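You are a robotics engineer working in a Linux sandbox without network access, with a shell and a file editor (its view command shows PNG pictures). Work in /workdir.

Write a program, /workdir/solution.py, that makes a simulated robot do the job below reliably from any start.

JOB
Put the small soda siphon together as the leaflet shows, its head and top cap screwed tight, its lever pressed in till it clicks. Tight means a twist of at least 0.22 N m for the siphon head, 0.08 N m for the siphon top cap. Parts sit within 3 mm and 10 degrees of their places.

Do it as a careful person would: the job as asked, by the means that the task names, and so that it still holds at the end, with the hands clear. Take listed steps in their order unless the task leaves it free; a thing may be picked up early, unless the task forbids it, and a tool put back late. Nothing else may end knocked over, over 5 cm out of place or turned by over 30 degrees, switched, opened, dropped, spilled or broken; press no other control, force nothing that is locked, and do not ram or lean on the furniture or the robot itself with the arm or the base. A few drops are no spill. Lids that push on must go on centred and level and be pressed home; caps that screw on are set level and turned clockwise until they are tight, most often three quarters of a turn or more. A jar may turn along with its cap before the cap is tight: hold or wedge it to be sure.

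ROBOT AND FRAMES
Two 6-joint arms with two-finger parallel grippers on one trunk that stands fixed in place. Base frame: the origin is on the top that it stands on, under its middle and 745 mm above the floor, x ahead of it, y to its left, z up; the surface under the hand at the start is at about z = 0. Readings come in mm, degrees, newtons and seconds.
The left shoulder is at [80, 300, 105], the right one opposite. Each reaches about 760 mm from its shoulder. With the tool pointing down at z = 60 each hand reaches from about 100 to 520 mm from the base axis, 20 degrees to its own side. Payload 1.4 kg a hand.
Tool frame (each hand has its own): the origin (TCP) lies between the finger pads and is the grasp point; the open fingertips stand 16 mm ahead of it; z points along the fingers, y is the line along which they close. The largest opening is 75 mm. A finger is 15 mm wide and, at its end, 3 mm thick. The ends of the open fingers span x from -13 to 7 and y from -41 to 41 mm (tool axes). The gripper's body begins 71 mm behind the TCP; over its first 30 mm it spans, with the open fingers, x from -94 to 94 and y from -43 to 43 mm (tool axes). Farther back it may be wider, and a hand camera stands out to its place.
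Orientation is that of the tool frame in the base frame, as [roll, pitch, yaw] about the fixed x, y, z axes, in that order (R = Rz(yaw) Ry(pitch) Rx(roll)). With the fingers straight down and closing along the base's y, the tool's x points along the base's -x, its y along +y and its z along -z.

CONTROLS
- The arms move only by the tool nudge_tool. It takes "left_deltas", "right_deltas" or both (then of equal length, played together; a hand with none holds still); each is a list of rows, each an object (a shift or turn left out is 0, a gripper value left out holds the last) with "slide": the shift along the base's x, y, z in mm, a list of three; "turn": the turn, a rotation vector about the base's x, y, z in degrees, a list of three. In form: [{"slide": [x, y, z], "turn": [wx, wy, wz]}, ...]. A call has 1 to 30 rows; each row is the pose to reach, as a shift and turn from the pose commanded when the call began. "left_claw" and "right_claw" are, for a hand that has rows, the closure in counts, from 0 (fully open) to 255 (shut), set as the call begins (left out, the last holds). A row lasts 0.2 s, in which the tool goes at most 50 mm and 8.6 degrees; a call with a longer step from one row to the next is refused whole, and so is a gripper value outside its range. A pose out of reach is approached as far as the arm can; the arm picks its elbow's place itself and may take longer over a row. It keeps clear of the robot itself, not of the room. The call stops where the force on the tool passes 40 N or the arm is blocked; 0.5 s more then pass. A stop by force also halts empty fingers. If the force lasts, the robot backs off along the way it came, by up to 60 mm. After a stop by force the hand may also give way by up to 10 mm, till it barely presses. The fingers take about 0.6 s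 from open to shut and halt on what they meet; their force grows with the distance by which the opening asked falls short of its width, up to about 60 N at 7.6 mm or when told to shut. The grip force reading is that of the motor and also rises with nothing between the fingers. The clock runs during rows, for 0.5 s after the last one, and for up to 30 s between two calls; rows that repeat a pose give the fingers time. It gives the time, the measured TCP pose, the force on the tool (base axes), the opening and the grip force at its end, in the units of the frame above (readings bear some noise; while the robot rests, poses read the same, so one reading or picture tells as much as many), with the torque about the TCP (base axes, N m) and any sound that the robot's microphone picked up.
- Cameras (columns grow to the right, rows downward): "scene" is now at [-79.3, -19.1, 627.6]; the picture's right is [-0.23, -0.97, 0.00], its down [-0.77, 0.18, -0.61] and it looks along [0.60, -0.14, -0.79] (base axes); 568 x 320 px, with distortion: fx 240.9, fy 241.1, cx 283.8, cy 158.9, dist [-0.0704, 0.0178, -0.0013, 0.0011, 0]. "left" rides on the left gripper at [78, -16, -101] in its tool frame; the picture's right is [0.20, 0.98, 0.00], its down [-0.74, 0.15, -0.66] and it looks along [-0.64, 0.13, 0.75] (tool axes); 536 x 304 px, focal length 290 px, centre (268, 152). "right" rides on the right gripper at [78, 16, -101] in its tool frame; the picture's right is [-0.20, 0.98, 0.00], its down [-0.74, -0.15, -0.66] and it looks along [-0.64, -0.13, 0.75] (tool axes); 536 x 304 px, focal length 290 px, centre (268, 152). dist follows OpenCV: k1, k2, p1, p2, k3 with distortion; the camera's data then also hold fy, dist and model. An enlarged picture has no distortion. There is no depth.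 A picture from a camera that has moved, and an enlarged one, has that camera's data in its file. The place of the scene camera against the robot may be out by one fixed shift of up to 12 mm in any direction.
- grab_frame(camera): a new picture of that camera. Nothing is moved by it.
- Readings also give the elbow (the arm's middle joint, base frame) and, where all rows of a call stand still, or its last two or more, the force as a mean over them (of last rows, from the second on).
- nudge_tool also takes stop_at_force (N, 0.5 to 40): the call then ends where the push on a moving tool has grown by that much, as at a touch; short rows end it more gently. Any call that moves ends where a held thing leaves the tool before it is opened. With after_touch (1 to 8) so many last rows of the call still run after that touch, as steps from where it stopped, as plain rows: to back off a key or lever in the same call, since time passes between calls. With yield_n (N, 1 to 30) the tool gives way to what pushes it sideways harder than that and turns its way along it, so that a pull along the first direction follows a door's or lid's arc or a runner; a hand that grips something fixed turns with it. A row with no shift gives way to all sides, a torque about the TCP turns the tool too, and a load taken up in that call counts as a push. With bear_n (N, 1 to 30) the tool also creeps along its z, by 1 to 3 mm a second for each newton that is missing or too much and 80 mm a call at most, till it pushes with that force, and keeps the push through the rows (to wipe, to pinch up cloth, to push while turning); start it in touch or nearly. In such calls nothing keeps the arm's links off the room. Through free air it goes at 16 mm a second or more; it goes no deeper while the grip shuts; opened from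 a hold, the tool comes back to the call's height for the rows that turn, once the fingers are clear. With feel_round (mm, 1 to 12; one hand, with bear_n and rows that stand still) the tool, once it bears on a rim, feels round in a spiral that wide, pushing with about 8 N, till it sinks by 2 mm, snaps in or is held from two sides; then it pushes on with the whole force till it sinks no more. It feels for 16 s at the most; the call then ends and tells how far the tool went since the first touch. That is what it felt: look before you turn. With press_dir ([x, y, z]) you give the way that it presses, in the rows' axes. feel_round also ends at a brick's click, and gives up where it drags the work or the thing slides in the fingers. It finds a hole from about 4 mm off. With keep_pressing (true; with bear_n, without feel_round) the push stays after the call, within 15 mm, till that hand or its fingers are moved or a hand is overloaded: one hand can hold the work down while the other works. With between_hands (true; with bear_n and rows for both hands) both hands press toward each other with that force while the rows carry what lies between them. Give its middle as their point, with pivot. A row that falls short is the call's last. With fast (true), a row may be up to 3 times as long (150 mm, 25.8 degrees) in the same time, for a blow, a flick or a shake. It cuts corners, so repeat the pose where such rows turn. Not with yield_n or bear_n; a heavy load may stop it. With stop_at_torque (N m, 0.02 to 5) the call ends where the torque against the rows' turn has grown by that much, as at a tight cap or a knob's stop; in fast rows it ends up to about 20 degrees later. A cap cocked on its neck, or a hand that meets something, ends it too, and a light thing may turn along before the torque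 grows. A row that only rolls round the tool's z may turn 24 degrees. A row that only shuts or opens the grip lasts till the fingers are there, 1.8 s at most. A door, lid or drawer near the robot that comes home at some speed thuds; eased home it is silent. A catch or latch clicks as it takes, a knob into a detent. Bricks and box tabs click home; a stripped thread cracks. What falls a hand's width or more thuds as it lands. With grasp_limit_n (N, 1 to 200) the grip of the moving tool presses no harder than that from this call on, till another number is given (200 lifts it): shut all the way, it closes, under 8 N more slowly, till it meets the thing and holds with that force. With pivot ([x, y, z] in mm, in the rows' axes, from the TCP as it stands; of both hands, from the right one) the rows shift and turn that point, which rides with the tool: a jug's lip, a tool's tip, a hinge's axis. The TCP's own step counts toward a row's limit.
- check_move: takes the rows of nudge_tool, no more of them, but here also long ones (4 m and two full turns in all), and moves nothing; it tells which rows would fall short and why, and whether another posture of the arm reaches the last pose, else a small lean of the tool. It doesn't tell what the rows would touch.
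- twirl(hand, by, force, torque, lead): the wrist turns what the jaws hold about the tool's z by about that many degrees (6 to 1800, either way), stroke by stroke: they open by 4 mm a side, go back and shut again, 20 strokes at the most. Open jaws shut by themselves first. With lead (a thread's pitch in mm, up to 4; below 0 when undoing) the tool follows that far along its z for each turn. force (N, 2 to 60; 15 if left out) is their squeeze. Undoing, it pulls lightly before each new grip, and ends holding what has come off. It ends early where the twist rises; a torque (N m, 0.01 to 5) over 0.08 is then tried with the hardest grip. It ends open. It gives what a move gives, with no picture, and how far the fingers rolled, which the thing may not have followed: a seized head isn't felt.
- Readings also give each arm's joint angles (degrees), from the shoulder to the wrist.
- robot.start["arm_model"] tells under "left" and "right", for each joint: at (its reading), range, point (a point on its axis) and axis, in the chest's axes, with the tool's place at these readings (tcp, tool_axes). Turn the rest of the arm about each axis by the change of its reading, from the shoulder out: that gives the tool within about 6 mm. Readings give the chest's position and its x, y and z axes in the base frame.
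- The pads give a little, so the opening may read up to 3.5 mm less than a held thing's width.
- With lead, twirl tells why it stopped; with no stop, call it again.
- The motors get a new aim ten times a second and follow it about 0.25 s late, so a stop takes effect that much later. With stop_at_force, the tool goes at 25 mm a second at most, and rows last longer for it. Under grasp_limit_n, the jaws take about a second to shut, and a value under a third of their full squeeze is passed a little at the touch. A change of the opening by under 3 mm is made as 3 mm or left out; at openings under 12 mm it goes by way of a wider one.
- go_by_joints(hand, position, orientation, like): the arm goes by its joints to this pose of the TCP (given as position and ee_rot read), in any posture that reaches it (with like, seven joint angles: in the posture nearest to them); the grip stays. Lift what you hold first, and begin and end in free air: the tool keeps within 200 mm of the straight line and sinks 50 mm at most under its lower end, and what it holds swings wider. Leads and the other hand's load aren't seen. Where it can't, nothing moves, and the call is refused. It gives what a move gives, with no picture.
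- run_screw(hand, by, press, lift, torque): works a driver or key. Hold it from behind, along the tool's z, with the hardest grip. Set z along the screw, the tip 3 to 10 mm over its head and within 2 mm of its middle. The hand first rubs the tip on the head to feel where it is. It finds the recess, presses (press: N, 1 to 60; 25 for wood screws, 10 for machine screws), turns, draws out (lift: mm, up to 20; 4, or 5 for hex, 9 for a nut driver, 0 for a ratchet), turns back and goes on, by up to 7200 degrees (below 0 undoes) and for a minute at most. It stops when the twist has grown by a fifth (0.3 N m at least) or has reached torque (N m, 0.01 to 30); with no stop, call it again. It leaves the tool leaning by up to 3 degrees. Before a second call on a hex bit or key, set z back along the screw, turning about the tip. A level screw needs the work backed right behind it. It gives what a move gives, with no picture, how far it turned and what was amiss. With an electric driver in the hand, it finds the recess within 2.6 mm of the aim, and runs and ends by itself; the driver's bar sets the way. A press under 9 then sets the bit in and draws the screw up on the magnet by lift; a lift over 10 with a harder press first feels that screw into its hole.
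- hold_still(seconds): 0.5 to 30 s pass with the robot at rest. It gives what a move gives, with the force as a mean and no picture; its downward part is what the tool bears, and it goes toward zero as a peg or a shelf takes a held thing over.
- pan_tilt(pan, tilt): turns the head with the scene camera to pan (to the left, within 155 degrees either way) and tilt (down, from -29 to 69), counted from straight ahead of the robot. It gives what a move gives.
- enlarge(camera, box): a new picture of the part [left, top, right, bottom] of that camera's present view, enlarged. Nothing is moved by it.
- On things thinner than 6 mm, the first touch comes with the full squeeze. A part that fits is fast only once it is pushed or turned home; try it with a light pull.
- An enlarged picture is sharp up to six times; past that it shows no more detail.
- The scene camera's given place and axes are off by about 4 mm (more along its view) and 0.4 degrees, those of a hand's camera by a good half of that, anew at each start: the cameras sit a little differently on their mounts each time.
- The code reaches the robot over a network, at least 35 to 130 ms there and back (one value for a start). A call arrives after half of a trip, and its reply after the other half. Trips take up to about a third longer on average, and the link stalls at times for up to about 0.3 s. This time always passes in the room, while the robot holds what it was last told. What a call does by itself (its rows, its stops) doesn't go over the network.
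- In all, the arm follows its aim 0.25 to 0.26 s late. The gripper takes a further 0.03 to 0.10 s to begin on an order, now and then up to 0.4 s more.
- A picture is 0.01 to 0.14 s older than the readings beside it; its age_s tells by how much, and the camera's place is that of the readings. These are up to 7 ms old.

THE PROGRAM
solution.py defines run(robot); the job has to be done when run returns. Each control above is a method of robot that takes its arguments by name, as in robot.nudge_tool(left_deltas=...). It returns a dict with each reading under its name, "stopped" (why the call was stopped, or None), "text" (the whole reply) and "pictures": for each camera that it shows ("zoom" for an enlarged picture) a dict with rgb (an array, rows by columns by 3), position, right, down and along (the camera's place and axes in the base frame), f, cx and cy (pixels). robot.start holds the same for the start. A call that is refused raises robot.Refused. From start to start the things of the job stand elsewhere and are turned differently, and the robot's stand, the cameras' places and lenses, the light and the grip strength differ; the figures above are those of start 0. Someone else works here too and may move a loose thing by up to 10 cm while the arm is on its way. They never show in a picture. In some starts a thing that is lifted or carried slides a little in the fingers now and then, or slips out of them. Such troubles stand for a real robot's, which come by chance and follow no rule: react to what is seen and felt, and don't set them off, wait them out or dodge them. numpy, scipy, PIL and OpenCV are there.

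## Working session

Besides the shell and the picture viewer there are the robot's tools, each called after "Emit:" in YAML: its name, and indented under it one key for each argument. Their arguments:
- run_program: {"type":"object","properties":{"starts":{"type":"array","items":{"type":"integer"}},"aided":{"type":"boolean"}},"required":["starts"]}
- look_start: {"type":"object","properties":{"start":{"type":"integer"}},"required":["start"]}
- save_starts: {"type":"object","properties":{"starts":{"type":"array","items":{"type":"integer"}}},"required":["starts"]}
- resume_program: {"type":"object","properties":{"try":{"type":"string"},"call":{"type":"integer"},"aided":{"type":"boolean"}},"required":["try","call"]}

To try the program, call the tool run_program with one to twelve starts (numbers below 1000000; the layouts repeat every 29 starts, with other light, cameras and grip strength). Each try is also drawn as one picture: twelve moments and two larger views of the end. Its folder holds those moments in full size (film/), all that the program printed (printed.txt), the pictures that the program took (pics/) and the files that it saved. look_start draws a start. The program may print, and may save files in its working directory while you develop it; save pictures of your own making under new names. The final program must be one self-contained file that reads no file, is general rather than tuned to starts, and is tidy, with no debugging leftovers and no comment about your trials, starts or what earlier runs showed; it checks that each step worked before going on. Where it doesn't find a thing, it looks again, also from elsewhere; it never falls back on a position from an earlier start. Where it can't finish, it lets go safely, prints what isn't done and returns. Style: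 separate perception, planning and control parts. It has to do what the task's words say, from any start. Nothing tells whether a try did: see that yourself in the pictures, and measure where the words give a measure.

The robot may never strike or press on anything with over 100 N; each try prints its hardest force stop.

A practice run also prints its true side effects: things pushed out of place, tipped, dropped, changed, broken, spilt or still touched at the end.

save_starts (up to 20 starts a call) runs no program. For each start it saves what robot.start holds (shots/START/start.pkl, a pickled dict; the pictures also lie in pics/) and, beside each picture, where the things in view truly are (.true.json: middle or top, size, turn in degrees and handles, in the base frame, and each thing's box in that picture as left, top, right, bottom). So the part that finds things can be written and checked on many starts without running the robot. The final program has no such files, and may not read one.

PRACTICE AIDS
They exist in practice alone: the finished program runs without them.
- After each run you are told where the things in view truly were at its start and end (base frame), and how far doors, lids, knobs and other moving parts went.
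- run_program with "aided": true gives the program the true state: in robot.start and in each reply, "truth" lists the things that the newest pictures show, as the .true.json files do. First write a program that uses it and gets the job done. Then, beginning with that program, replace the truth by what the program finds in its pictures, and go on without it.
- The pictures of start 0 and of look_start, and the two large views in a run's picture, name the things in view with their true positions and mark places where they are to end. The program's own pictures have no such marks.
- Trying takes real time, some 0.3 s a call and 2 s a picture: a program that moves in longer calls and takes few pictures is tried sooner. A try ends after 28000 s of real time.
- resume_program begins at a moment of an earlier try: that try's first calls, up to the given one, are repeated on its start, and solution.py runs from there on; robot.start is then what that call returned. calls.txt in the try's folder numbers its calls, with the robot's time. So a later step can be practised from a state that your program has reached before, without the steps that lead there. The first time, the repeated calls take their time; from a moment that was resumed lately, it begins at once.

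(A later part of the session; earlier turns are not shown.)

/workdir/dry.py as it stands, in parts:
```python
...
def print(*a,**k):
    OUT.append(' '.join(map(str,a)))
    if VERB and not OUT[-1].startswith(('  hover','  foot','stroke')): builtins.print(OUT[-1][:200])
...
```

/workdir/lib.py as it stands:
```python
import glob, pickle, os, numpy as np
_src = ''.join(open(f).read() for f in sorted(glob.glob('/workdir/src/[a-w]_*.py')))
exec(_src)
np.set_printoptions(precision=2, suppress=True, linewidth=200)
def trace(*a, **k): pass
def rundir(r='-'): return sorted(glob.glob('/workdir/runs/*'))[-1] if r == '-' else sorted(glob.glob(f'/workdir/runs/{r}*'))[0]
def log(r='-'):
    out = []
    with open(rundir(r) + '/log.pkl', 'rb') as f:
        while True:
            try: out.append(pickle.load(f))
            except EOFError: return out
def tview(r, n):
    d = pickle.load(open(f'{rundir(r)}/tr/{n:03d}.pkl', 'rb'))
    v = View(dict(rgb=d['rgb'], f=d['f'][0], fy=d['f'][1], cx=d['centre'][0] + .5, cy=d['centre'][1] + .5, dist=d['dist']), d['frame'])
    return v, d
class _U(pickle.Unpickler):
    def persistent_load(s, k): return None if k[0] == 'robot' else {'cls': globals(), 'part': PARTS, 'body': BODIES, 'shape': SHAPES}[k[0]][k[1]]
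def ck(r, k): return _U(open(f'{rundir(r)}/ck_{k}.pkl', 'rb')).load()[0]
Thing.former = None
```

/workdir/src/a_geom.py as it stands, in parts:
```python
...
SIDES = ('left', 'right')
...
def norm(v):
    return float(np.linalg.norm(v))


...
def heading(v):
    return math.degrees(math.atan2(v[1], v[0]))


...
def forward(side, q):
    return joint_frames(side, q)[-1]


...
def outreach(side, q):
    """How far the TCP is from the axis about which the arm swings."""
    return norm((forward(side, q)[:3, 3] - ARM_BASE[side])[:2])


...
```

```bash
cd /workdir && f=runs/091_start195/out.txt; grep -n -E "STEP|Trouble|STOPPED" $f | cut -c1-150 | head -50; echo; awk '/STEP 10/{f=1} f' $f | grep -v "single\|compare\|# .* siphon\|in hand" | cut -c1-200 | head -60
```

```text
1:===== STEP 0 look at the table: call 0 clock 0.0 real 0 cpu 0
28:===== STEP 1 stand the bottle between the arms: call 30 clock 38.1 real 38 cpu 6
30:===== STEP 2 put the seal in place: call 31 clock 59.3 real 135 cpu 27
63:===== STEP 3 put the tube in place: call 70 clock 101.7 real 177 cpu 34
65:Trouble: the tube is not where it was
70:Trouble: the tube is not where it was
75:Trouble: the tube is not where it was
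116:===== STEP 4 put the head in place: call 140 clock 167.6 real 235 cpu 41
134:  STOPPED 186 stopped in row 5 (right hand): the held thing left the tool; the commanded pose is now the measured one
135:Trouble: the right hand was stopped: stopped in row 5 (right hand): the held thing left the tool; the commanded pose is now the measured one
202:===== STEP 5 screw the head tight: call 263 clock 333.4 real 394 cpu 84
226:===== STEP 6 put the plunger in place: call 416 clock 567.4 real 630 cpu 93
261:===== STEP 7 put the lever in place: call 466 clock 625.0 real 694 cpu 101
312:===== STEP 8 put the spring in place: call 520 clock 696.3 real 782 cpu 116
353:===== STEP 9 put the cap in place: call 564 clock 753.8 real 856 cpu 131
396:===== STEP 10 screw the cap tight: call 621 clock 819.4 real 913 cpu 142
414:  STOPPED 779 stopped in row 4 (left hand): the held thing left the tool; the commanded pose is now the measured one
415:Trouble: the left hand was stopped: stopped in row 4 (left hand): the held thing left the tool; the commanded pose is now the measured one
420:===== STEP 10 screw the cap tight: call 789 clock 1077.2 real 1178 cpu 145
425:Trouble: the left hand is held back
430:===== STEP 10 screw the cap tight: call 822 clock 1115.7 real 1210 cpu 147
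434:Trouble: the left hand is held back
439:===== STEP 10 screw the cap tight: call 860 clock 1157.5 real 1234 cpu 149
445:Trouble: the left hand is held back
450:===== STEP 10 screw the cap tight: call 909 clock 1217.8 real 1280 cpu 151
454:Trouble: the left hand is held back
459:===== STEP 10 screw the cap tight: call 942 clock 1255.8 real 1304 cpu 153
463:Trouble: the left hand is held back
468:===== STEP 10 screw the cap tight: call 969 clock 1288.8 real 1329 cpu 155
472:Trouble: the left hand is held back
477:===== STEP 10 screw the cap tight: call 1001 clock 1326.2 real 1353 cpu 157
481:Trouble: the left hand is held back
486:===== STEP 10 screw the cap tight: call 1035 clock 1364.5 real 1376 cpu 159
490:Trouble: the left hand is held back
495:===== STEP 10 screw the cap tight: call 1060 clock 1395.9 real 1399 cpu 161
499:Trouble: the left hand is held back
504:===== STEP 10 screw the cap tight: call 1086 clock 1428.1 real 1422 cpu 163
508:Trouble: the left hand is held back
513:===== STEP 10 screw the cap tight: call 1113 clock 1461.8 real 1447 cpu 166
517:Trouble: the left hand is held back

===== STEP 10 screw the cap tight: call 621 clock 819.4 real 913 cpu 142
  # 187 sight bottle 0.80 n381 [318.2   58.34  -0.9 ] axis [0.03 0.11]
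holding t831.5 right p [311.63  53.07 103.48] lag [-0.21 -0.07 -0.  ] E [ 0.51  0.24 -0.07  0.05] F [-0.1 -0.6  0.4] M [ 0.02 -0.02  0.08] w 65.6 40.0 None {}
  # 188 sight bottle 0.78 n200 [325.44  59.    -0.31] axis [-0.2   0.11]
stroke cap h 229.0 turn 90 [ 0.02  0.04  0.09 -0.07 -0.01  0.02 -0.03 -0.03  0.07  0.12 -0.01  0.09  0.06  0.06  0.11  0.01] w 33.2 [324.5   60.22]
stroke cap h 228.6 turn 90 [ 0.02  0.06  0.05 -0.06  0.04  0.09 -0.01  0.03  0.02  0.08  0.04 -0.06  0.04  0.05  0.09 -0.01] w 33.2 [324.41  60.2 ]
stroke cap h 228.2 turn 90 [ 0.02  0.1   0.01 -0.05  0.01  0.07 -0.06  0.01  0.01  0.13 -0.04 -0.05  0.02  0.05 -0.03  0.04] w 33.2 [324.51  60.1 ]
stroke cap h 227.9 turn 90 [ 0.02  0.11 -0.07  0.01  0.08  0.2  -0.06  0.1   0.05  0.09  0.01  0.06  0.04  0.03  0.15 -0.06] w 33.2 [324.51  60.2 ]
stroke cap h 227.5 turn 90 [-0.02  0.15 -0.14 -0.07  0.05  0.13 -0.08  0.1  -0.02  0.02 -0.02 -0.05  0.05  0.07  0.03  0.05] w 32.9 [324.41  60.2 ]
stroke cap h 227.1 turn 90 [ 0.02  0.11 -0.03 -0.01  0.02  0.05 -0.02  0.02  0.01  0.06 -0.08  0.04  0.04  0.07  0.07 -0.02] w 32.9 [324.41  60.3 ]
stroke cap h 226.7 turn 90 [ 0.01  0.08 -0.03 -0.03  0.    0.07 -0.09  0.03  0.02  0.07 -0.02  0.01  0.01  0.03 -0.05  0.04] w 32.9 [324.41  60.3 ]
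stroke cap h 226.4 turn 90 [ 0.04  0.13 -0.04  0.02  0.03  0.05  0.02  0.02 -0.02  0.04 -0.05 -0.04  0.04  0.14 -0.03  0.02] w 32.9 [324.41  60.3 ]
stroke cap h 226.0 turn 90 [ 0.03  0.11 -0.02 -0.   -0.02  0.05 -0.06 -0.04  0.01  0.05 -0.03  0.02  0.02  0.04 -0.01  0.03] w 32.9 [324.41  60.29]
stroke cap h 225.6 turn 91 [-0.04  0.06 -0.13 -0.06  0.01  0.08 -0.06  0.01 -0.    0.03 -0.01 -0.03  0.01  0.06 -0.11  0.08] w 32.9 [324.41  60.29]
stroke cap h 225.2 turn 90 [ 0.02  0.07 -0.06  0.04  0.07  0.12 -0.02  0.1   0.01  0.06 -0.01 -0.03  0.07  0.05  0.11  0.04] w 32.7 [324.41  60.29]
stroke cap h 224.9 turn 90 [ 0.02  0.17  0.02 -0.14  0.01  0.1  -0.1   0.04  0.04  0.12 -0.03  0.03  0.12  0.16  0.06  0.13] w 32.4 [324.41  60.29]
stroke cap h 224.5 turn 46 [0.14 0.18 0.15 0.08 0.27 0.34 0.22 0.24] w 32.4 [324.41  60.29]
stroke cap h 224.3 turn 46 [0.16 0.24 0.08 0.17 0.29 0.39 0.24 0.24] w 32.7 [324.41  60.29]
  STOPPED 779 stopped in row 4 (left hand): the held thing left the tool; the commanded pose is now the measured one
Trouble: the left hand was stopped: stopped in row 4 (left hand): the held thing left the tool; the commanded pose is now the measured one
  gone []
  # 190 seated cap 0.60 n176 [322.04  63.68 224.88] axis [-1.82  1.89]
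seated cap (array([ 0.18, -0.15,  0.74]), array([-1.82,  1.89]))
===== STEP 10 screw the cap tight: call 789 clock 1077.2 real 1178 cpu 145
  # 191 sight bottle 0.80 n367 [318.83  58.76  -0.73] axis [0.28 0.03]
holding t1086.1 right p [312.01  55.86 105.13] lag [-1.14  1.14  0.1 ] E [ 0.83  1.23 -0.51 -0.12] F [0.2 0.1 1.7] M [0.08 0.07 0.03] w 65.6 40.3 None {}
  # 192 sight bottle 0.73 n237 [324.97  59.82  -0.58] axis [-0.27  0.4 ]
stroke cap h 224.9 turn 35 [0.2  0.2  0.32 0.09] w 33.2 [323.59  62.9 ]
Trouble: the left hand is held back
  gone []
  # 194 seated cap 0.68 n161 [323.05  64.07 224.33] axis [-0.24  0.05]
seated cap (array([ 0.46, -0.07, -0.4 ]), array([-0.24,  0.05]))
===== STEP 10 screw the cap tight: call 822 clock 1115.7 real 1210 cpu 147
  # 195 sight bottle 0.82 n368 [318.83  58.99  -1.16] axis [ 0.03 -0.13]
holding t1138.7 right p [311.98  55.72 105.56] lag [-0.91  1.12  0.3 ] E [ 0.8   1.11 -0.37 -0.09] F [2.1 3.  0.1] M [ 0.13  0.11 -0.07] w 65.6 39.9 None {}
  # 196 sight bottle 0.73 n239 [323.21  60.77   0.45] axis [-0.13  0.31]
Trouble: the left hand is held back
  gone []
  # 198 seated cap 0.71 n145 [322.55  62.17 224.4 ] axis [-0.43  0.08]
seated cap (array([ 0.44, -0.1 ,  0.07]), array([-0.43,  0.08]))
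===== STEP 10 screw the cap tight: call 860 clock 1157.5 real 1234 cpu 149
  # 199 sight bottle 0.81 n364 [318.78  59.59  -0.78] axis [ 0.07 -0.13]
holding t1172.5 right p [311.51  55.24 104.53] lag [-0.91  0.83 -0.2 ] E [ 0.77  1.17 -0.49 -0.1 ] F [ 1.1 -1.  -0.1] M [ 0.11  0.09 -0.05] w 65.6 39.6 None {}
  # 200 sight bottle 0.73 n242 [323.1   60.8   -0.03] axis [-0.01  0.2 ]
stroke cap h 224.4 turn 45 [0.13 0.13 0.21 0.04 0.33 0.36 0.4  0.23] w 32.4 [323.02  61.73]
stroke cap h 224.2 turn 45 [0.18 0.2  0.23 0.11 0.31 0.36 0.37 0.21] w 32.4 [323.02  61.62]
Trouble: the left hand is held back
  gone []
  # 202 seated cap 0.70 n148 [322.82  62.63 224.42] axis [-0.43  0.1 ]
seated cap (array([ 0.45, -0.12,  0.31]), array([-0.43,  0.1 ]))
===== STEP 10 screw the cap tight: call 909 clock 1217.8 real 1280 cpu 151
  # 203 sight bottle 0.81 n365 [318.76  58.76  -0.9 ] axis [ 0.05 -0.04]
holding t1236.2 right p [311.12  55.16 104.65] lag [-0.92  0.97  0.  ] E [ 0.42  0.75 -0.08 -0.1 ] F [-0.3 -0.9  3.8] M [-0.03  0.13 -0.01] w 65.6 39.9 None {}
  # 204 sight bottle 0.72 n247 [323.33  60.6    0.28] axis [-0.09  0.42]
Trouble: the left hand is held back
  gone []
  # 206 seated cap 0.70 n151 [323.28  62.72 224.26] axis [-0.24  0.09]
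seated cap (array([ 0.58, -0.11, -0.16]), array([-0.24,  0.09]))
===== STEP 10 screw the cap tight: call 942 clock 1255.8 real 1304 cpu 153
  # 207 sight bottle 0.82 n366 [319.28  58.8   -0.57] axis [-0.09 -0.11]
```

```bash
cd /workdir && sed -n 40,253p src/k_hand.py
```

```text
    while True:
        k = np.arange(count) + 0.75
        rates = np.minimum(1.0, np.minimum(k, k[::-1]) / 2.0)
        if rates.sum() >= total[-1]:
            indices = np.arange(len(total))
            return np.interp(np.cumsum(rates) / rates.sum() * total[-1], total + 1e-9 * indices, indices)
        count += 1


class Hand:
    """An arm with its gripper. Poses are true ones, as far as the calibration knows; the aim is the joints' command."""

    PLAY = 0.11

    def __init__(self, link, model):
        self.link, self.model, self.side = link, model, model.side
        self.aim = self.read
        self.play = 0.0
        self.claw = 0
        self.load, self.width, self.attempts = None, 0.0, 0
        self.push, self.push_point, self.twist = np.zeros(3), np.zeros(3), 0.0

    @property
    def read(self):
        return inverse(self.side, self.link.poses[self.side])

    @property
    def joints(self):
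        return self.read + (self.play, 0, 0, 0, 0, 0)

    @property
    def pose(self):
        return self.model.true_pose(self.joints)

    @property
    def opening(self):
        return self.link.readings[self.side + '_grip_width']

    @property
    def idle(self):
        return self.load is None and self.claw < 255

    @property
    def holds(self):
        """Whether the fingers are still as far apart as their load kept them."""
        return self.opening > self.width - min(4.0, self.width / 2)

    @property
    def force(self):
        return np.array(self.link.readings[self.side + '_contact_force'], float)

    @property
    def torque(self):
        return np.array(self.link.readings[self.side + '_wrist_torque'], float)

    @property
    def lag(self):
        """How far the TCP is from where its aim should hold it: large where something is in the way."""
        return self.link.poses[self.side][:3, 3] - forward(self.side, self.aim - self.lead(self.read))[:3, 3]

    @property
    def hindrance(self):
        """How much of the lag is more than friction accounts for."""
        return norm(self.lag) - 7 - max(0.0, outreach(self.side, self.aim) - 400) / 25

    @property
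    def strain(self):
        """How far the joints trail their aim, beyond what the hand's push accounts for."""
        return self.aim - self.joints - self.lead(self.joints)

    def lead(self, joints):
        """How far the aim must be ahead of the soft joints for the hand's push and its twist about the upright."""
        if not self.push.any() and not self.twist:
            return np.zeros(6)
        return levers(self.side, joints, self.push_point) @ np.r_[self.push, 0, 0, self.twist] / JOINT_SPRING

    def exert(self, up=0.0, point=(0, 0, 0), twist=0.0):
        """From the next move on, push upward with so many newtons at a point of the tool's frame, and twist."""
        self.push, self.push_point, self.twist = up * EZ, np.array(point, float), twist

    def effort(self, point=(0, 0, 0), twisting=False):
        """The force with which a point of the tool pushes on the room, and the twist, by the strain of the joints."""
        A = levers(self.side, self.read, point)[:, [0, 1, 2, 5] if twisting else [0, 1, 2]]
        strain = (self.aim - self.read) * JOINT_SPRING
        return np.linalg.lstsq(A / JOINT_FRICTION[:, None], strain / JOINT_FRICTION, rcond=None)[0]

    def balls(self, bare=False):
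        """The balls of the hand and, unless it is taken bare, of its load."""
        own = hand_balls(self.side, self.opening)
        if bare or self.load is None:
            return own
        return np.vstack([own, moved_balls(self.load.in_hand, self.load.body.balls)])

    def arm_balls(self, joints=None, bare=False):
        """The balls of the whole arm as it stands, or in some postures."""
        centres, radii = arm_balls(self.model, self.joints if joints is None else joints, self.balls(bare))
        return np.c_[centres.reshape(-1, 3), np.tile(radii, len(centres))]

    def joints_for(self, T, give=1.0):
        """The posture for a pose. A joint that would pass its limit by no more than so many degrees stays there."""
        joints = self.model.joints_for(T)
        if joint_margin(self.side, joints) < -give:
            raise Trouble(f'the {self.side} hand cannot reach its goal')
        return np.clip(joints, JOINT_LOW[self.side] - 1, JOINT_HIGH[self.side] + 1)

    def send(self, aims, **options):
        """One call, with a row for each aim. Gives the reply."""
        start, before = forward(self.side, self.aim), self.read[0]
        rows = [{'slide': (T[:3, 3] - start[:3, 3]).tolist(), 'turn': rotvec(T[:3, :3] @ start[:3, :3].T).tolist()}
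                for T in (forward(self.side, aim) for aim in aims)]
        reply = self.link.call('nudge_tool', **{self.side + '_deltas': rows}, **options)
        for swing in np.diff([before] + [aim[0] + before - self.aim[0] for aim in aims[:-1]] + [self.read[0]]):
            self.play = float(np.clip(self.play - swing, -self.PLAY, self.PLAY))
        self.aim = self.read if reply['stopped'] or 'bear_n' in options else aims[-1]
        return reply

    def follow(self, path, speed=36.0, turn=7.5, **options):
        """Run through a dense path of aims at so many millimetres and degrees a row. Gives why it stopped, or None."""
        path = np.array(path)
        poses = [forward(self.side, aim) for aim in path]
        costs = np.array([max(np.divide(gap(a, b), (speed, turn))) for a, b in zip(poses, poses[1:])])
        costs = np.maximum(costs, np.abs(np.diff(path, axis=0)).max(1) / 10.0)
        calls = math.ceil(costs.sum() / 24 + 1e-6)
        shares = costs.sum() * np.arange(1, calls + 1) / calls
        ends = np.minimum(np.searchsorted(np.cumsum(costs), shares) + 1, len(costs))
        for first, last in zip(np.r_[0, ends[:-1]], ends):
            at = first + eased(costs[first:last])
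            aims = np.stack([np.interp(at, np.arange(len(path)), q) for q in path.T], 1)
            stopped = self.send(aims, **options)['stopped']
            if stopped:
                return stopped
        return None

    def require(self, stopped):
        if stopped:
            raise Trouble(f'the {self.side} hand was stopped: {stopped}')

    def travel(self, corners, speed=36.0):
        """Follow a planned path through free air."""
        path = np.vstack([between_joints(a, b, 8.0)[1:] for a, b in zip(corners, corners[1:])])
        self.require(self.follow([self.aim] + [joints + self.lead(joints) for joints in path], speed))
        if self.hindrance > 2:
            self.send([self.aim])
        if self.hindrance > 2:
            self.aim = self.read
            raise Trouble(f'the {self.side} hand fell short of its goal')

    def sweep(self, poses, keep_lag=False, give=1.0, **options):
        """Go through closely spaced poses. The joints' present lag is kept, or fades out."""
        lag = self.strain
        fade = np.ones(len(poses)) if keep_lag else np.linspace(1, 0, len(poses) + 1)[1:]
        path = [self.joints_for(T, give) for T in poses]
        return self.follow([self.aim] + [q + self.lead(q) + lag * share for q, share in zip(path, fade)], **options)

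    def line(self, goal, speed=12.0, keep_lag=False):
        """Go straight to a pose, or as nearly as the joints' limits allow."""
        start = self.pose
        count = 1 + int(max(np.divide(gap(start, goal), (5.0, 2.0))))
        poses = [blend(start, goal, (k + 1) / count) for k in range(count)]
        self.require(self.sweep(poses, keep_lag, 8.0, speed=speed, turn=5.0))

    def miss(self, goal, point=(0, 0, 0)):
        """From a point of the tool's frame to where it would be with the hand at the goal."""
        return apply(goal, point) - apply(self.pose, point)

    def reach(self, goal, point=(0, 0, 0), across=0.6, rise=1.0, speed=12.0):
        """Go to a pose in a straight line, and creep till a point of the tool's frame is that near to its place.
        The joints stick and slip, so their lag is averaged over the tries, and the later tries ask for less."""
        joints, trim = self.joints_for(goal), 0.0
        if max(np.divide(gap(self.pose, goal), (4.0, 2.0))) > 1:
            self.line(goal, speed)
        for attempt in range(18):
            miss = self.miss(goal, point)
            if max(norm(miss[:2]) / across, abs(miss[2]) / rise, gap(self.pose, goal)[1] / 0.9) < max(1.0, attempt / 8):
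                return
            if self.hindrance > 0:
                self.line(self.pose)
                break
            trim = (trim + self.strain) / 2
            self.require(self.send([joints + self.lead(joints) + trim + 0.3 * (joints - self.joints)])['stopped'])
        if norm(self.miss(goal, point)) > 4:
            raise Trouble(f'the {self.side} hand is held back')

    def set_claw(self, counts, **options):
        self.claw = counts
        return self.send([self.aim], **{self.side + '_claw': counts}, **options)

    def relax(self, keep_weight=False):
        """Stop pushing, and stay."""
        if not (keep_weight and self.load):
            self.exert()
        self.line(self.pose, 8.0)

    def open(self, width=75.0):
        self.load = None
        self.exert()
        counts = round(255 * (1 - width / 75.0))
        if counts != self.claw:
            self.set_claw(counts, grasp_limit_n=200)

    def pinch(self, width):
        """Bring the fingers to an opening, as for a soft thing that any set force would crush."""
        self.open(width)
        self.send([self.aim])

    def close(self, force):
        """Shut the fingers with that force, and wait till they rest. Gives the opening."""
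        self.set_claw(255, grasp_limit_n=force)
        for _ in range(4):
            before = self.opening
            self.send([self.aim])
            if abs(self.opening - before) < 0.5:
                break
        return self.opening
```

```bash
cd /workdir && grep -n "class Turning" -A135 src/n_siphon.py | cut -d- -f2- ; grep -n "def screwings" -A42 src/h_plan.py| cut -d- -f2-;  grep -n "def sweeps" -A22 src/h_plan.py| cut -d- -f2-
```

```text
176:class Turning:
    """A hand that turns a part on the siphon clockwise, in strokes from a first heading to a last one.
    With a holder on the bottle that screws the part down; without one, the whole siphon turns."""

    def __init__(self, mover, hand, part, first, last, holder=None):
        self.mover, self.world, self.hand, self.part, self.holder = mover, mover.world, hand, part, holder
        self.first, self.last, self.yaw = first, last, last

    @property
    def height(self):
        return self.world.fitted[self.part.name][2, 3]

    @property
    def twist(self):
        """The twist between the two hands: the mean of three rough readings."""
        return (self.hand.torque[2] - self.hand.effort(twisting=True)[3] - self.holder.torque[2]) / 3

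    def tool(self, yaw):
        return self.mover.planner.turning_pose(self.part, self.height, yaw)

    def __enter__(self):
        hand, partner = self.hand, self.mover.partner(self.hand)
        hand.open(self.part.opening)
        if partner.idle:
            postures = np.array([hand.joints_for(self.tool(yaw)) for yaw in np.linspace(self.first, self.last, 5)])
            self.mover.rest(partner, hand.arm_balls(postures))
        self.mover.go(hand, hand.joints_for(backed(self.tool(self.last), 35)))
        self.mover.confirm(hand, self.world.bottle)
        if self.holder:
            self.mover.take_hold(self.holder)
        hand.line(self.tool(self.last))
        return self

    def __exit__(self, *_):
        self.hand.relax()
        self.hand.open(self.part.opening)
        self.hand.line(backed(self.hand.pose, 35))

    def wind_back(self):
        yaws = np.linspace(self.yaw, self.first, 2 + int((self.first - self.yaw) / 3))
        self.hand.require(self.hand.sweep([self.tool(yaw) for yaw in yaws]))
        self.yaw = self.first

    def stroke(self, span):
        """Grip, turn bit by bit and let go. Tells whether the part was so firm that the fingers slid on it."""
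        hand, part, bottle = self.hand, self.part, self.world.bottle
        hand.reach(self.tool(self.first), part.depth, across=1.0, rise=1.5)
        if abs(hand.close(part.squeeze) - part.width + 1.5) > 2.7:
            raise Trouble(f'the grip on the {part.name} failed')
        start, centre, firm = hand.pose, apply(hand.pose, part.depth), False
        drop = min(part.pitch / 360, max(0.0, self.height - part.seat) / span) if self.holder else 0.0
        bottle.landmark, bottle.oriented = None, bottle.oriented and part.name != 'head'
        hand.exert(-1.5, part.depth)
        twists = []  # dev
        stops = span * np.array((0, 0.4, 0.52, 0.64, 1) if self.holder else (0, 1))
        for begin, end in zip(stops, stops[1:]):
            turns = np.linspace(begin, end, 2 + int((end - begin) / 2))[1:]
            poses = [shifted(turned(start, rot_z(-turn), centre), -EZ * drop * turn) for turn in turns]
            hand.require(hand.sweep(poses, turn=5.0))
            firm = self.holder is not None and self.twist > part.firm
            if self.holder: twists.append((self.twist, hand.torque[2], -hand.effort(twisting=True)[3], -self.holder.torque[2]))  # dev
            if firm:
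                break
        turn = -rotvec(hand.pose[:3, :3] @ start[:3, :3].T)[2]
        print(f'stroke {part.name} h {self.height:.1f} turn {turn:.0f}', np.array(twists).ravel(), f'w {hand.opening}', bottle.T[:2, 3])  # dev
        hand.relax()
        hand.open(part.opening)
        self.yaw = self.first - turn
        self.world.fitted[part.name] = shifted(self.world.fitted[part.name], -EZ * drop * turn)
        if part.name == 'head' and not firm:
            bottle.T = bottle.T @ pose(rotation=rot_z(-turn))
        if self.holder:
            self.mover.follow_hold(self.holder)
        return firm

    def tighten(self):
        """Screw on till the fingers have slid in three strokes running. Tells whether it came to that."""
        span, firm = self.first - self.last, 0
        for _ in range(5 + math.ceil(360 / span * (1.2 + (self.height - self.part.seat) / self.part.pitch))):
            self.wind_back()
            firm = firm + 1 if self.stroke(span) else 0
            if firm == 3:
                return True
        return False
388:    def screwings(self, part):
        """Ways for one hand to turn a part while the other holds the bottle.
        The plan is the holder's pose, and the first and last heading of a stroke."""
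        found = []
        for hand in self.hands.values():
            holder = self.hands[other(hand.side)]
            yaws, postures = self.sweeps(hand, part)
            if len(yaws) < 8:
                continue
            centres, radii = arm_balls(hand.model, postures, hand_balls(hand.side, part.opening))
            holds = [pose(self.site + 104 * EZ - R @ (0, 0, 9), R)
                     for R in (hand_rotation(yaw, 85) for yaw in range(-180, 180, 10))]
            for hold, joints, margin, gaps in in_reach(self.space(holder, 75, ('bottle', part.name)),
                                                       [(T, [T, backed(T, 28), backed(T, 60)]) for T in holds]):
                if gaps[0] > 0 and gaps[1:].min() > 3:
                    arm = arm_balls(holder.model, joints, hand_balls(holder.side, 75))
                    run = longest_run(yaws, (Balls(np.c_[arm[0][0], arm[1]]).distance(centres) - radii).min(1) > 10)
                    if len(run) >= 8:
                        spare = max(0, len(run) - 23) // 2
                        merit = min(len(run), 25) * 0.6 + min(margin, 15) * 0.6 + min(gaps[1:].min(), 16) / 2
                        found.append(Option(merit, hand, (hold, run[spare], run[-1 - spare])))
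        return best_first(found)

    def rests(self, hand, shun=None):
        """A posture out of the way, also of some balls to be shunned."""
        outward = 1 if hand.side == 'left' else -1
        postures = np.array([(outward * swing, *rest) for swing in (0, 25, 50, 80, -20) for rest in TUCKED[:3]], float)
        clearance = self.space(hand, busy=shun).gaps(postures)[:, :-1].min(1)
        return postures[np.argmax(np.minimum(clearance, 45) - 0.7 * np.arange(len(postures)))]

    def vantages(self, hand):
        """Free postures all round an arm's base from which its camera looks down on the table."""
        bends = itertools.product((-25, -10, 5, 25), (60, 85, 105, 118, 128), (83,), (-25, 0, 25), range(-90, 91, 45))
        bends = [bend for bend in bends if 115 < forward(hand.side, (0, *bend))[2, 3] < 330]
        postures = np.array([(swing, *bend) for bend in bends for swing in range(-140, 141, 20)], float)
        gaps = self.space(hand, 75).gaps(postures)
        return postures[(gaps[:, :-1].min(1) > 25) & (gaps[:, -1] > 5)]

    def lookouts(self, hand, point, leans, distances, least, busy=None, blind=None, drawback=lambda sight: 0):
        """Postures from which a hand's camera sees a point past a busy arm and, if given, across a blind direction."""
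        choices = []
        for yaw, lean, distance in itertools.product(range(-180, 180, 15), leans, distances):
            rotation, sight = hand_rotation(yaw, lean), hand_rotation(yaw, lean + 24)[:, 2]
377:    def sweeps(self, hand, part):
        """The headings, clockwise, at which a hand can grip a part on the siphon to turn it, and its postures there."""
        yaws = heading(self.site - ARM_BASE[hand.side]) + np.arange(110, -111, -5)
        at = functools.partial(self.turning_pose, part)
        choices = [(k, [at(part.seat, yaw), backed(at(part.release, yaw), 35)]) for k, yaw in enumerate(yaws)]
        free, postures = np.zeros(len(yaws), bool), np.zeros((len(yaws), 6))
        for k, joints, _, gaps in in_reach(self.at_siphon(hand, part, part.opening), choices, 6.0):
            free[k], postures[k] = gaps.min() > 8, joints
        run = longest_run(np.arange(len(yaws)), free)
        return yaws[run], postures[run]

    def screwings(self, part):
        """Ways for one hand to turn a part while the other holds the bottle.
        The plan is the holder's pose, and the first and last heading of a stroke."""
        found = []
        for hand in self.hands.values():
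            holder = self.hands[other(hand.side)]
            yaws, postures = self.sweeps(hand, part)
            if len(yaws) < 8:
                continue
            centres, radii = arm_balls(hand.model, postures, hand_balls(hand.side, part.opening))
            holds = [pose(self.site + 104 * EZ - R @ (0, 0, 9), R)
                     for R in (hand_rotation(yaw, 85) for yaw in range(-180, 180, 10))]
```

```bash
cd /workdir && cat > x3.py <<'E'
from lib import *
L=log('091_start195')
def show(t0,t1):
    for r in L:
        if t0<=r['t']<=t1 and r['side']=='left':
            A=forward('left',r['aims'][-1]); Q=forward('left',r['q'])
            print(r['t'],len(r['aims']),'aim',A[:3,3].round(1),round(heading(A[:3,0]),1),'at',Q[:3,3].round(1),round(heading(Q[:3,0]),1),'F',r['F'],'w',r['w'],r['o'],(r['stopped'] or '')[:30])
show(1058,1072); print(); show(1092,1108);print(); show(1140,1152)
E
python3 x3.py | cut -c1-190
```

```text
1058.2 8 aim [322.3  58.7 254.1] -174.7 at [324.3  59.4 252.5] -175.3 F [-0.6  2.9 -2.9] w 49.4 {} 
1059.0 1 aim [320.3  57.7 255.4] -174.3 at [322.6  58.1 253.2] -175.0 F [-0.8  2.7 -2.1] w 49.4 {} 
1060.5 1 aim [320.3  57.7 255.4] -174.3 at [322.6  57.1 254.3] -174.8 F [-0.5  1.6 -0.3] w 33.2 {'left_claw': 255, 'grasp_limit_n': 20} 
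1061.3 1 aim [320.3  57.7 255.4] -174.3 at [322.6  57.1 254.3] -174.8 F [0.6 0.9 0.8] w 33.2 {} 
1063.6 9 aim [319.8  62.9 246.2] 148.4 at [329.9  54.6 254.7] 150.2 F [ 1.2 -3.   3.2] w 32.1 {} 
1065.5 4 aim [320.1  63.6 245.8] 137.8 at [330.   54.  255.2] 137.2 F [ 1.3 -3.   1.2] w 30.2 {} 
1068.0 4 aim [320.8  64.1 245.8] 127.2 at [332.   47.4 265.4] 125.7 F [ 0.6 -0.6 -1.6] w 0.0 {} stopped in row 4 (left hand): 
1068.8 1 aim [331.5  46.9 265.4] 125.6 at [331.   48.5 264.5] 125.8 F [ 0.1 -0.7 -0.5] w 0.0 {} 
1069.9 1 aim [331.5  46.9 265.4] 125.6 at [329.4  49.8 262.1] 125.9 F [ 0.8 -1.3  1.9] w 50.2 {'left_claw': 85, 'grasp_limit_n': 200} 
1071.5 5 aim [314.6  71.8 284.8] 125.8 at [313.4  74.7 277.9] 126.6 F [-0.2 -1.7 -1.1] w 50.2 {} 

1093.5 14 aim [321.5  61.3 254.7] -174.3 at [318.4  65.6 250.9] -174.1 F [-0.8  3.7 -3.1] w 50.2 {} 
1094.2 1 aim [321.5  61.3 254.7] -174.3 at [318.4  65.7 251. ] -174.1 F [-0.6  2.4 -2.2] w 50.2 {} 
1095.0 1 aim [323.9  57.7 257.7] -174.4 at [321.5  61.7 253. ] -174.0 F [-1.3  6.2 -6.5] w 50.2 {} 
1095.7 1 aim [323.   57.6 258.6] -174.7 at [320.8  60.  253.6] -174.4 F [ 2.6 -3.9  4.3] w 50.2 {} 
1097.8 1 aim [323.   57.6 258.6] -174.7 at [320.8  59.1 253.6] -173.9 F [-1.6  5.   0.1] w 33.2 {'left_claw': 255, 'grasp_limit_n': 20} 
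1098.6 1 aim [323.   57.6 258.6] -174.7 at [320.7  59.  253.7] -174.0 F [-0.8  2.   0.3] w 33.2 {} 
1101.0 9 aim [317.8  64.8 245.6] 149.2 at [318.4  64.1 253.8] 151.4 F [-0.2 -2.5  5.1] w 33.2 {} 
1102.1 3 aim [318.2  63.9 253.8] 151.4 at [318.7  64.3 254.1] 151.5 F [-4.1  0.6  0.6] w 32.9 {} 
1103.0 1 aim [318.2  63.9 253.8] 151.4 at [318.1  65.8 253.6] 152.0 F [-0.3  0.3  0.2] w 50.0 {'left_claw': 85, 'grasp_limit_n': 200} 
1105.0 7 aim [321.5  61.5 254.6] -174.3 at [319.   65.7 250.2] -174.3 F [-1.   2.3 -1.9] w 50.0 {} 
1105.7 1 aim [321.5  61.5 254.6] -174.3 at [319.1  65.9 250.3] -174.3 F [ 0.3 -1.   0. ] w 50.0 {} 
1106.5 1 aim [323.1  57.6 258.1] -174.3 at [320.7  62.6 253.7] -173.9 F [ 3.3 -5.1  6.8] w 50.0 {} 
1107.4 2 aim [321.2  63.1 253.7] -173.8 at [318.7  65.9 250. ] -174.0 F [ 2.1 -2.8  1.9] w 50.0 {} 

1142.1 14 aim [318.6  86.7 276.5] 94.0 at [316.2  90.9 274.8] 94.5 F [ 4.7 -0.3  6.5] w 50.0 {} 
1144.1 5 aim [323.1  63.9 252.3] 94.0 at [320.9  69.  251. ] 93.9 F [0.5 0.8 3.3] w 50.0 {} 
1147.5 14 aim [320.7  59.4 254.2] -174.2 at [317.9  65.  250. ] -174.0 F [-0.3  3.4 -3.5] w 50.0 {} 
1148.2 1 aim [320.7  59.4 254.2] -174.2 at [317.9  65.  250. ] -174.0 F [-0.2  1.6 -1.9] w 50.0 {} 
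1149.2 2 aim [317.4  64.5 250. ] -174.1 at [316.1  67.  246.6] -174.2 F [ 0.7 -4.4  5.4] w 50.2 {} 
1150.1 2 aim [315.8  66.6 246.6] -174.3 at [315.4  66.7 244.5] -173.3 F [ 2.5 -4.1  4.5] w 50.2 {} 
1151.7 5 aim [291.9  65.6 270.5] -173.4 at [290.3  69.4 264.9] -173.5 F [-0.4  1.4 -1.8] w 50.0 {} 
```

```bash
cd /workdir && cat > x4.py <<'E'
from lib import *
rows=[]
for d in sorted(glob.glob('runs/0[89][0-9]*/log.pkl')):
    r=d.split('/')[1]
    if r<'081': continue
    L=log(r); out={s:[] for s in SIDES}; claw={s:0 for s in SIDES}
    for e in L:
        s=e['side']
        if s+'_claw' in e['o']: claw[s]=e['o'][s+'_claw']
        if e['load'] or e['stopped'] or claw[s]==255 or len(e['aims'])<4: continue
        a=e['aims'][-1]; lag=forward(s,e['q'])[:3,3]-forward(s,a)[:3,3]
        out[s].append(norm(lag)-max(0,outreach(s,a)-400)/25)
    for s in SIDES:
        v=np.array(out[s])
        if len(v)>20: rows.append((np.percentile(v,95),np.median(v),v.max(),(v>7).sum(),(v>9).sum(),len(v),r,s))
rows.sort(reverse=True)
for r in rows[:14]: print(np.round(r[:3],1),*r[3:])
A=np.array([r[:3] for r in rows]); print(len(rows)); print(np.percentile(A,[5,50,90,99,100],axis=0))
E
python3 x4.py; for s in 191 193 197; do echo == $s; grep -n -B3 -E "Trouble" runs/091_start$s/out.txt | grep -v "STOPPED" | cut -c1-190; done
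```

```text
[7.7 3.2 8.9] 26 0 134 091_start195 left
[5.1 2.  9.4] 2 1 56 091_start191 left
[4.7 1.7 8.6] 2 0 59 081_start104 left
[4.5 2.9 6.3] 0 0 23 089_start175 right
[4.5 2.1 5. ] 0 0 46 090_start186 left
[4.5 2.1 4.7] 0 0 37 082_start112 left
[4.5 2.1 5.4] 0 0 87 085_start139 left
[4.3 2.1 4.9] 0 0 25 081_start106 right
[4.3 1.9 5.5] 0 0 54 091_start195 right
[4.3 2.2 4.9] 0 0 42 081_start103 left
[4.2 1.6 4.9] 0 0 51 081_start100 left
[4.2 1.7 5.5] 0 0 41 091_start193 right
[4.2 2.4 5.5] 0 0 47 085_start141 right
[4.2 2.3 5. ] 0 0 37 089_start165 right
138
[[2.94 1.08 3.46]
 [3.63 1.7  4.41]
 [4.17 2.17 5.41]
 [4.93 2.7  8.8 ]
 [7.74 3.18 9.4 ]]
== 191
309-  # 141 sight cap 0.73 n186 [  66.97 -139.98    0.01] axis [0.16 0.44]
310-  # 142 sight cap 0.66 n232 [  64.71 -139.05    0.47] axis [-0.13  0.27]
312:Trouble: the left hand was stopped: left hand out of reach, approached as far as the arm can: row 4 (row 4: the arm would meet the robot's body; short by 4.0 mm and 0.0 degrees)
--
322-approach cap left 7 merit 31 lean 44 [-84.85  17.6  114.04   3.85  23.47  25.03]
323-  # 148 sight cap 0.75 n190 [  66.41 -138.79    0.8 ] axis [0.16 0.35]
324-  # 149 sight cap 0.67 n230 [  64.12 -138.86    0.12] axis [-0.17 -0.01]
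325:Trouble: the left hand is held back
326-  gone ['cap']
327-  # examine coloured 1.00 bare 1.00
328-  # 150 examine cap m0.86 0.86 n76 [  65.51 -141.75   -0.  ] axis [-0.26  0.14]
329:Trouble: the left hand fell short of its goal
--
333-  # 152 sight cap 0.70 n190 [  66.28 -139.28    0.3 ] axis [0.24 0.18]
334-  # 153 sight cap 0.67 n232 [  65.66 -139.04    0.1 ] axis [0.16 0.01]
336:Trouble: the left hand was stopped: left hand out of reach, approached as far as the arm can: row 3 (row 3: the arm would meet the robot's body; short by 5.0 mm and 2.0 degrees)
== 193
107-   in hand change [-2.48  1.69  1.08] [-0.83  0.01 -0.74]
108-  # 53 inspect head 0.16 n252 [221.16  46.16  54.8 ] axis [38.45 37.05]
109-  # 54 inspect head 0.23 n272 [224.69  49.95  26.95] axis [41.94 39.03]
110:Trouble: the head has left the hand
--
280-press 21 foot [ -2.36  -4.05 208.04] t724.9 right p [385.75   6.51 228.31] lag [ 0.14 -0.35 -7.98] E [ -0.89  -0.67 -19.39  -0.03] F [-0.2 -0.7 17. ] M [ 0.32 -0.33 -0.01] w 12.6 50.3 No
281-press 24 foot [ -2.36  -3.68 203.11] t726.3 right p [385.97   6.97 223.74] lag [  2.32   0.48 -11.3 ] E [ -1.62  -1.36 -21.32  -0.04] F [-1.3 -1.  17.2] M [ 0.41 -0.44 -0.08] w 12.6 49.9
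283:Trouble: the right hand was stopped: stopped in row 4 (right hand): the arm was blocked; the commanded pose is now the measured one
--
289-seated plunger (array([0.19, 0.22, 0.64]), array([0.45, 0.54]))
290-===== STEP 7 put the lever in place: call 513 clock 732.7 real 816 cpu 104
291-  gone []
292:Trouble: the right hand fell short of its goal
--
301-   in hand change [-0.01  0.38  0.17] [ 0.03  0.03 -0.46]
302-put down t756.2 right p [256.85  79.69  17.85] lag [-0.04 -0.72  6.15] E [ 1.09  0.65 -2.72  0.22] F [-0.1  0.6  3. ] M [-0.02  0.21  0.01] w 12.6 49.8 None {'stops so far': 1}
303-  # 137 sight lever 0.72 n193 [291.03  79.76  -0.66] axis [-0.38 -0.99]
304:Trouble: the lever cannot be fitted as it is held
--
359-  # 160 sight spring 0.58 n380 [134.55 127.98  -1.07] axis [0.12 1.46]
360-  # 161 sight spring 0.61 n366 [133.79 127.95  -1.69] axis [-0.22  1.04]
362:Trouble: the right hand was stopped: right hand out of reach, approached as far as the arm can: row 6 (row 6: the arm would meet the robot's body; short by 3.0 mm and 3.0 degrees)
== 197
145-  # 74 seated tube 0.61 n64 [297.37 -46.39  24.95] axis [0.37 0.01]
146-seated tube (array([-1.02, -0.01, -0.05]), array([0.37, 0.01]))
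147-===== STEP 4 put the head in place: call 188 clock 270.6 real 317 cpu 61
148:Trouble: there is no way to grip the head
```

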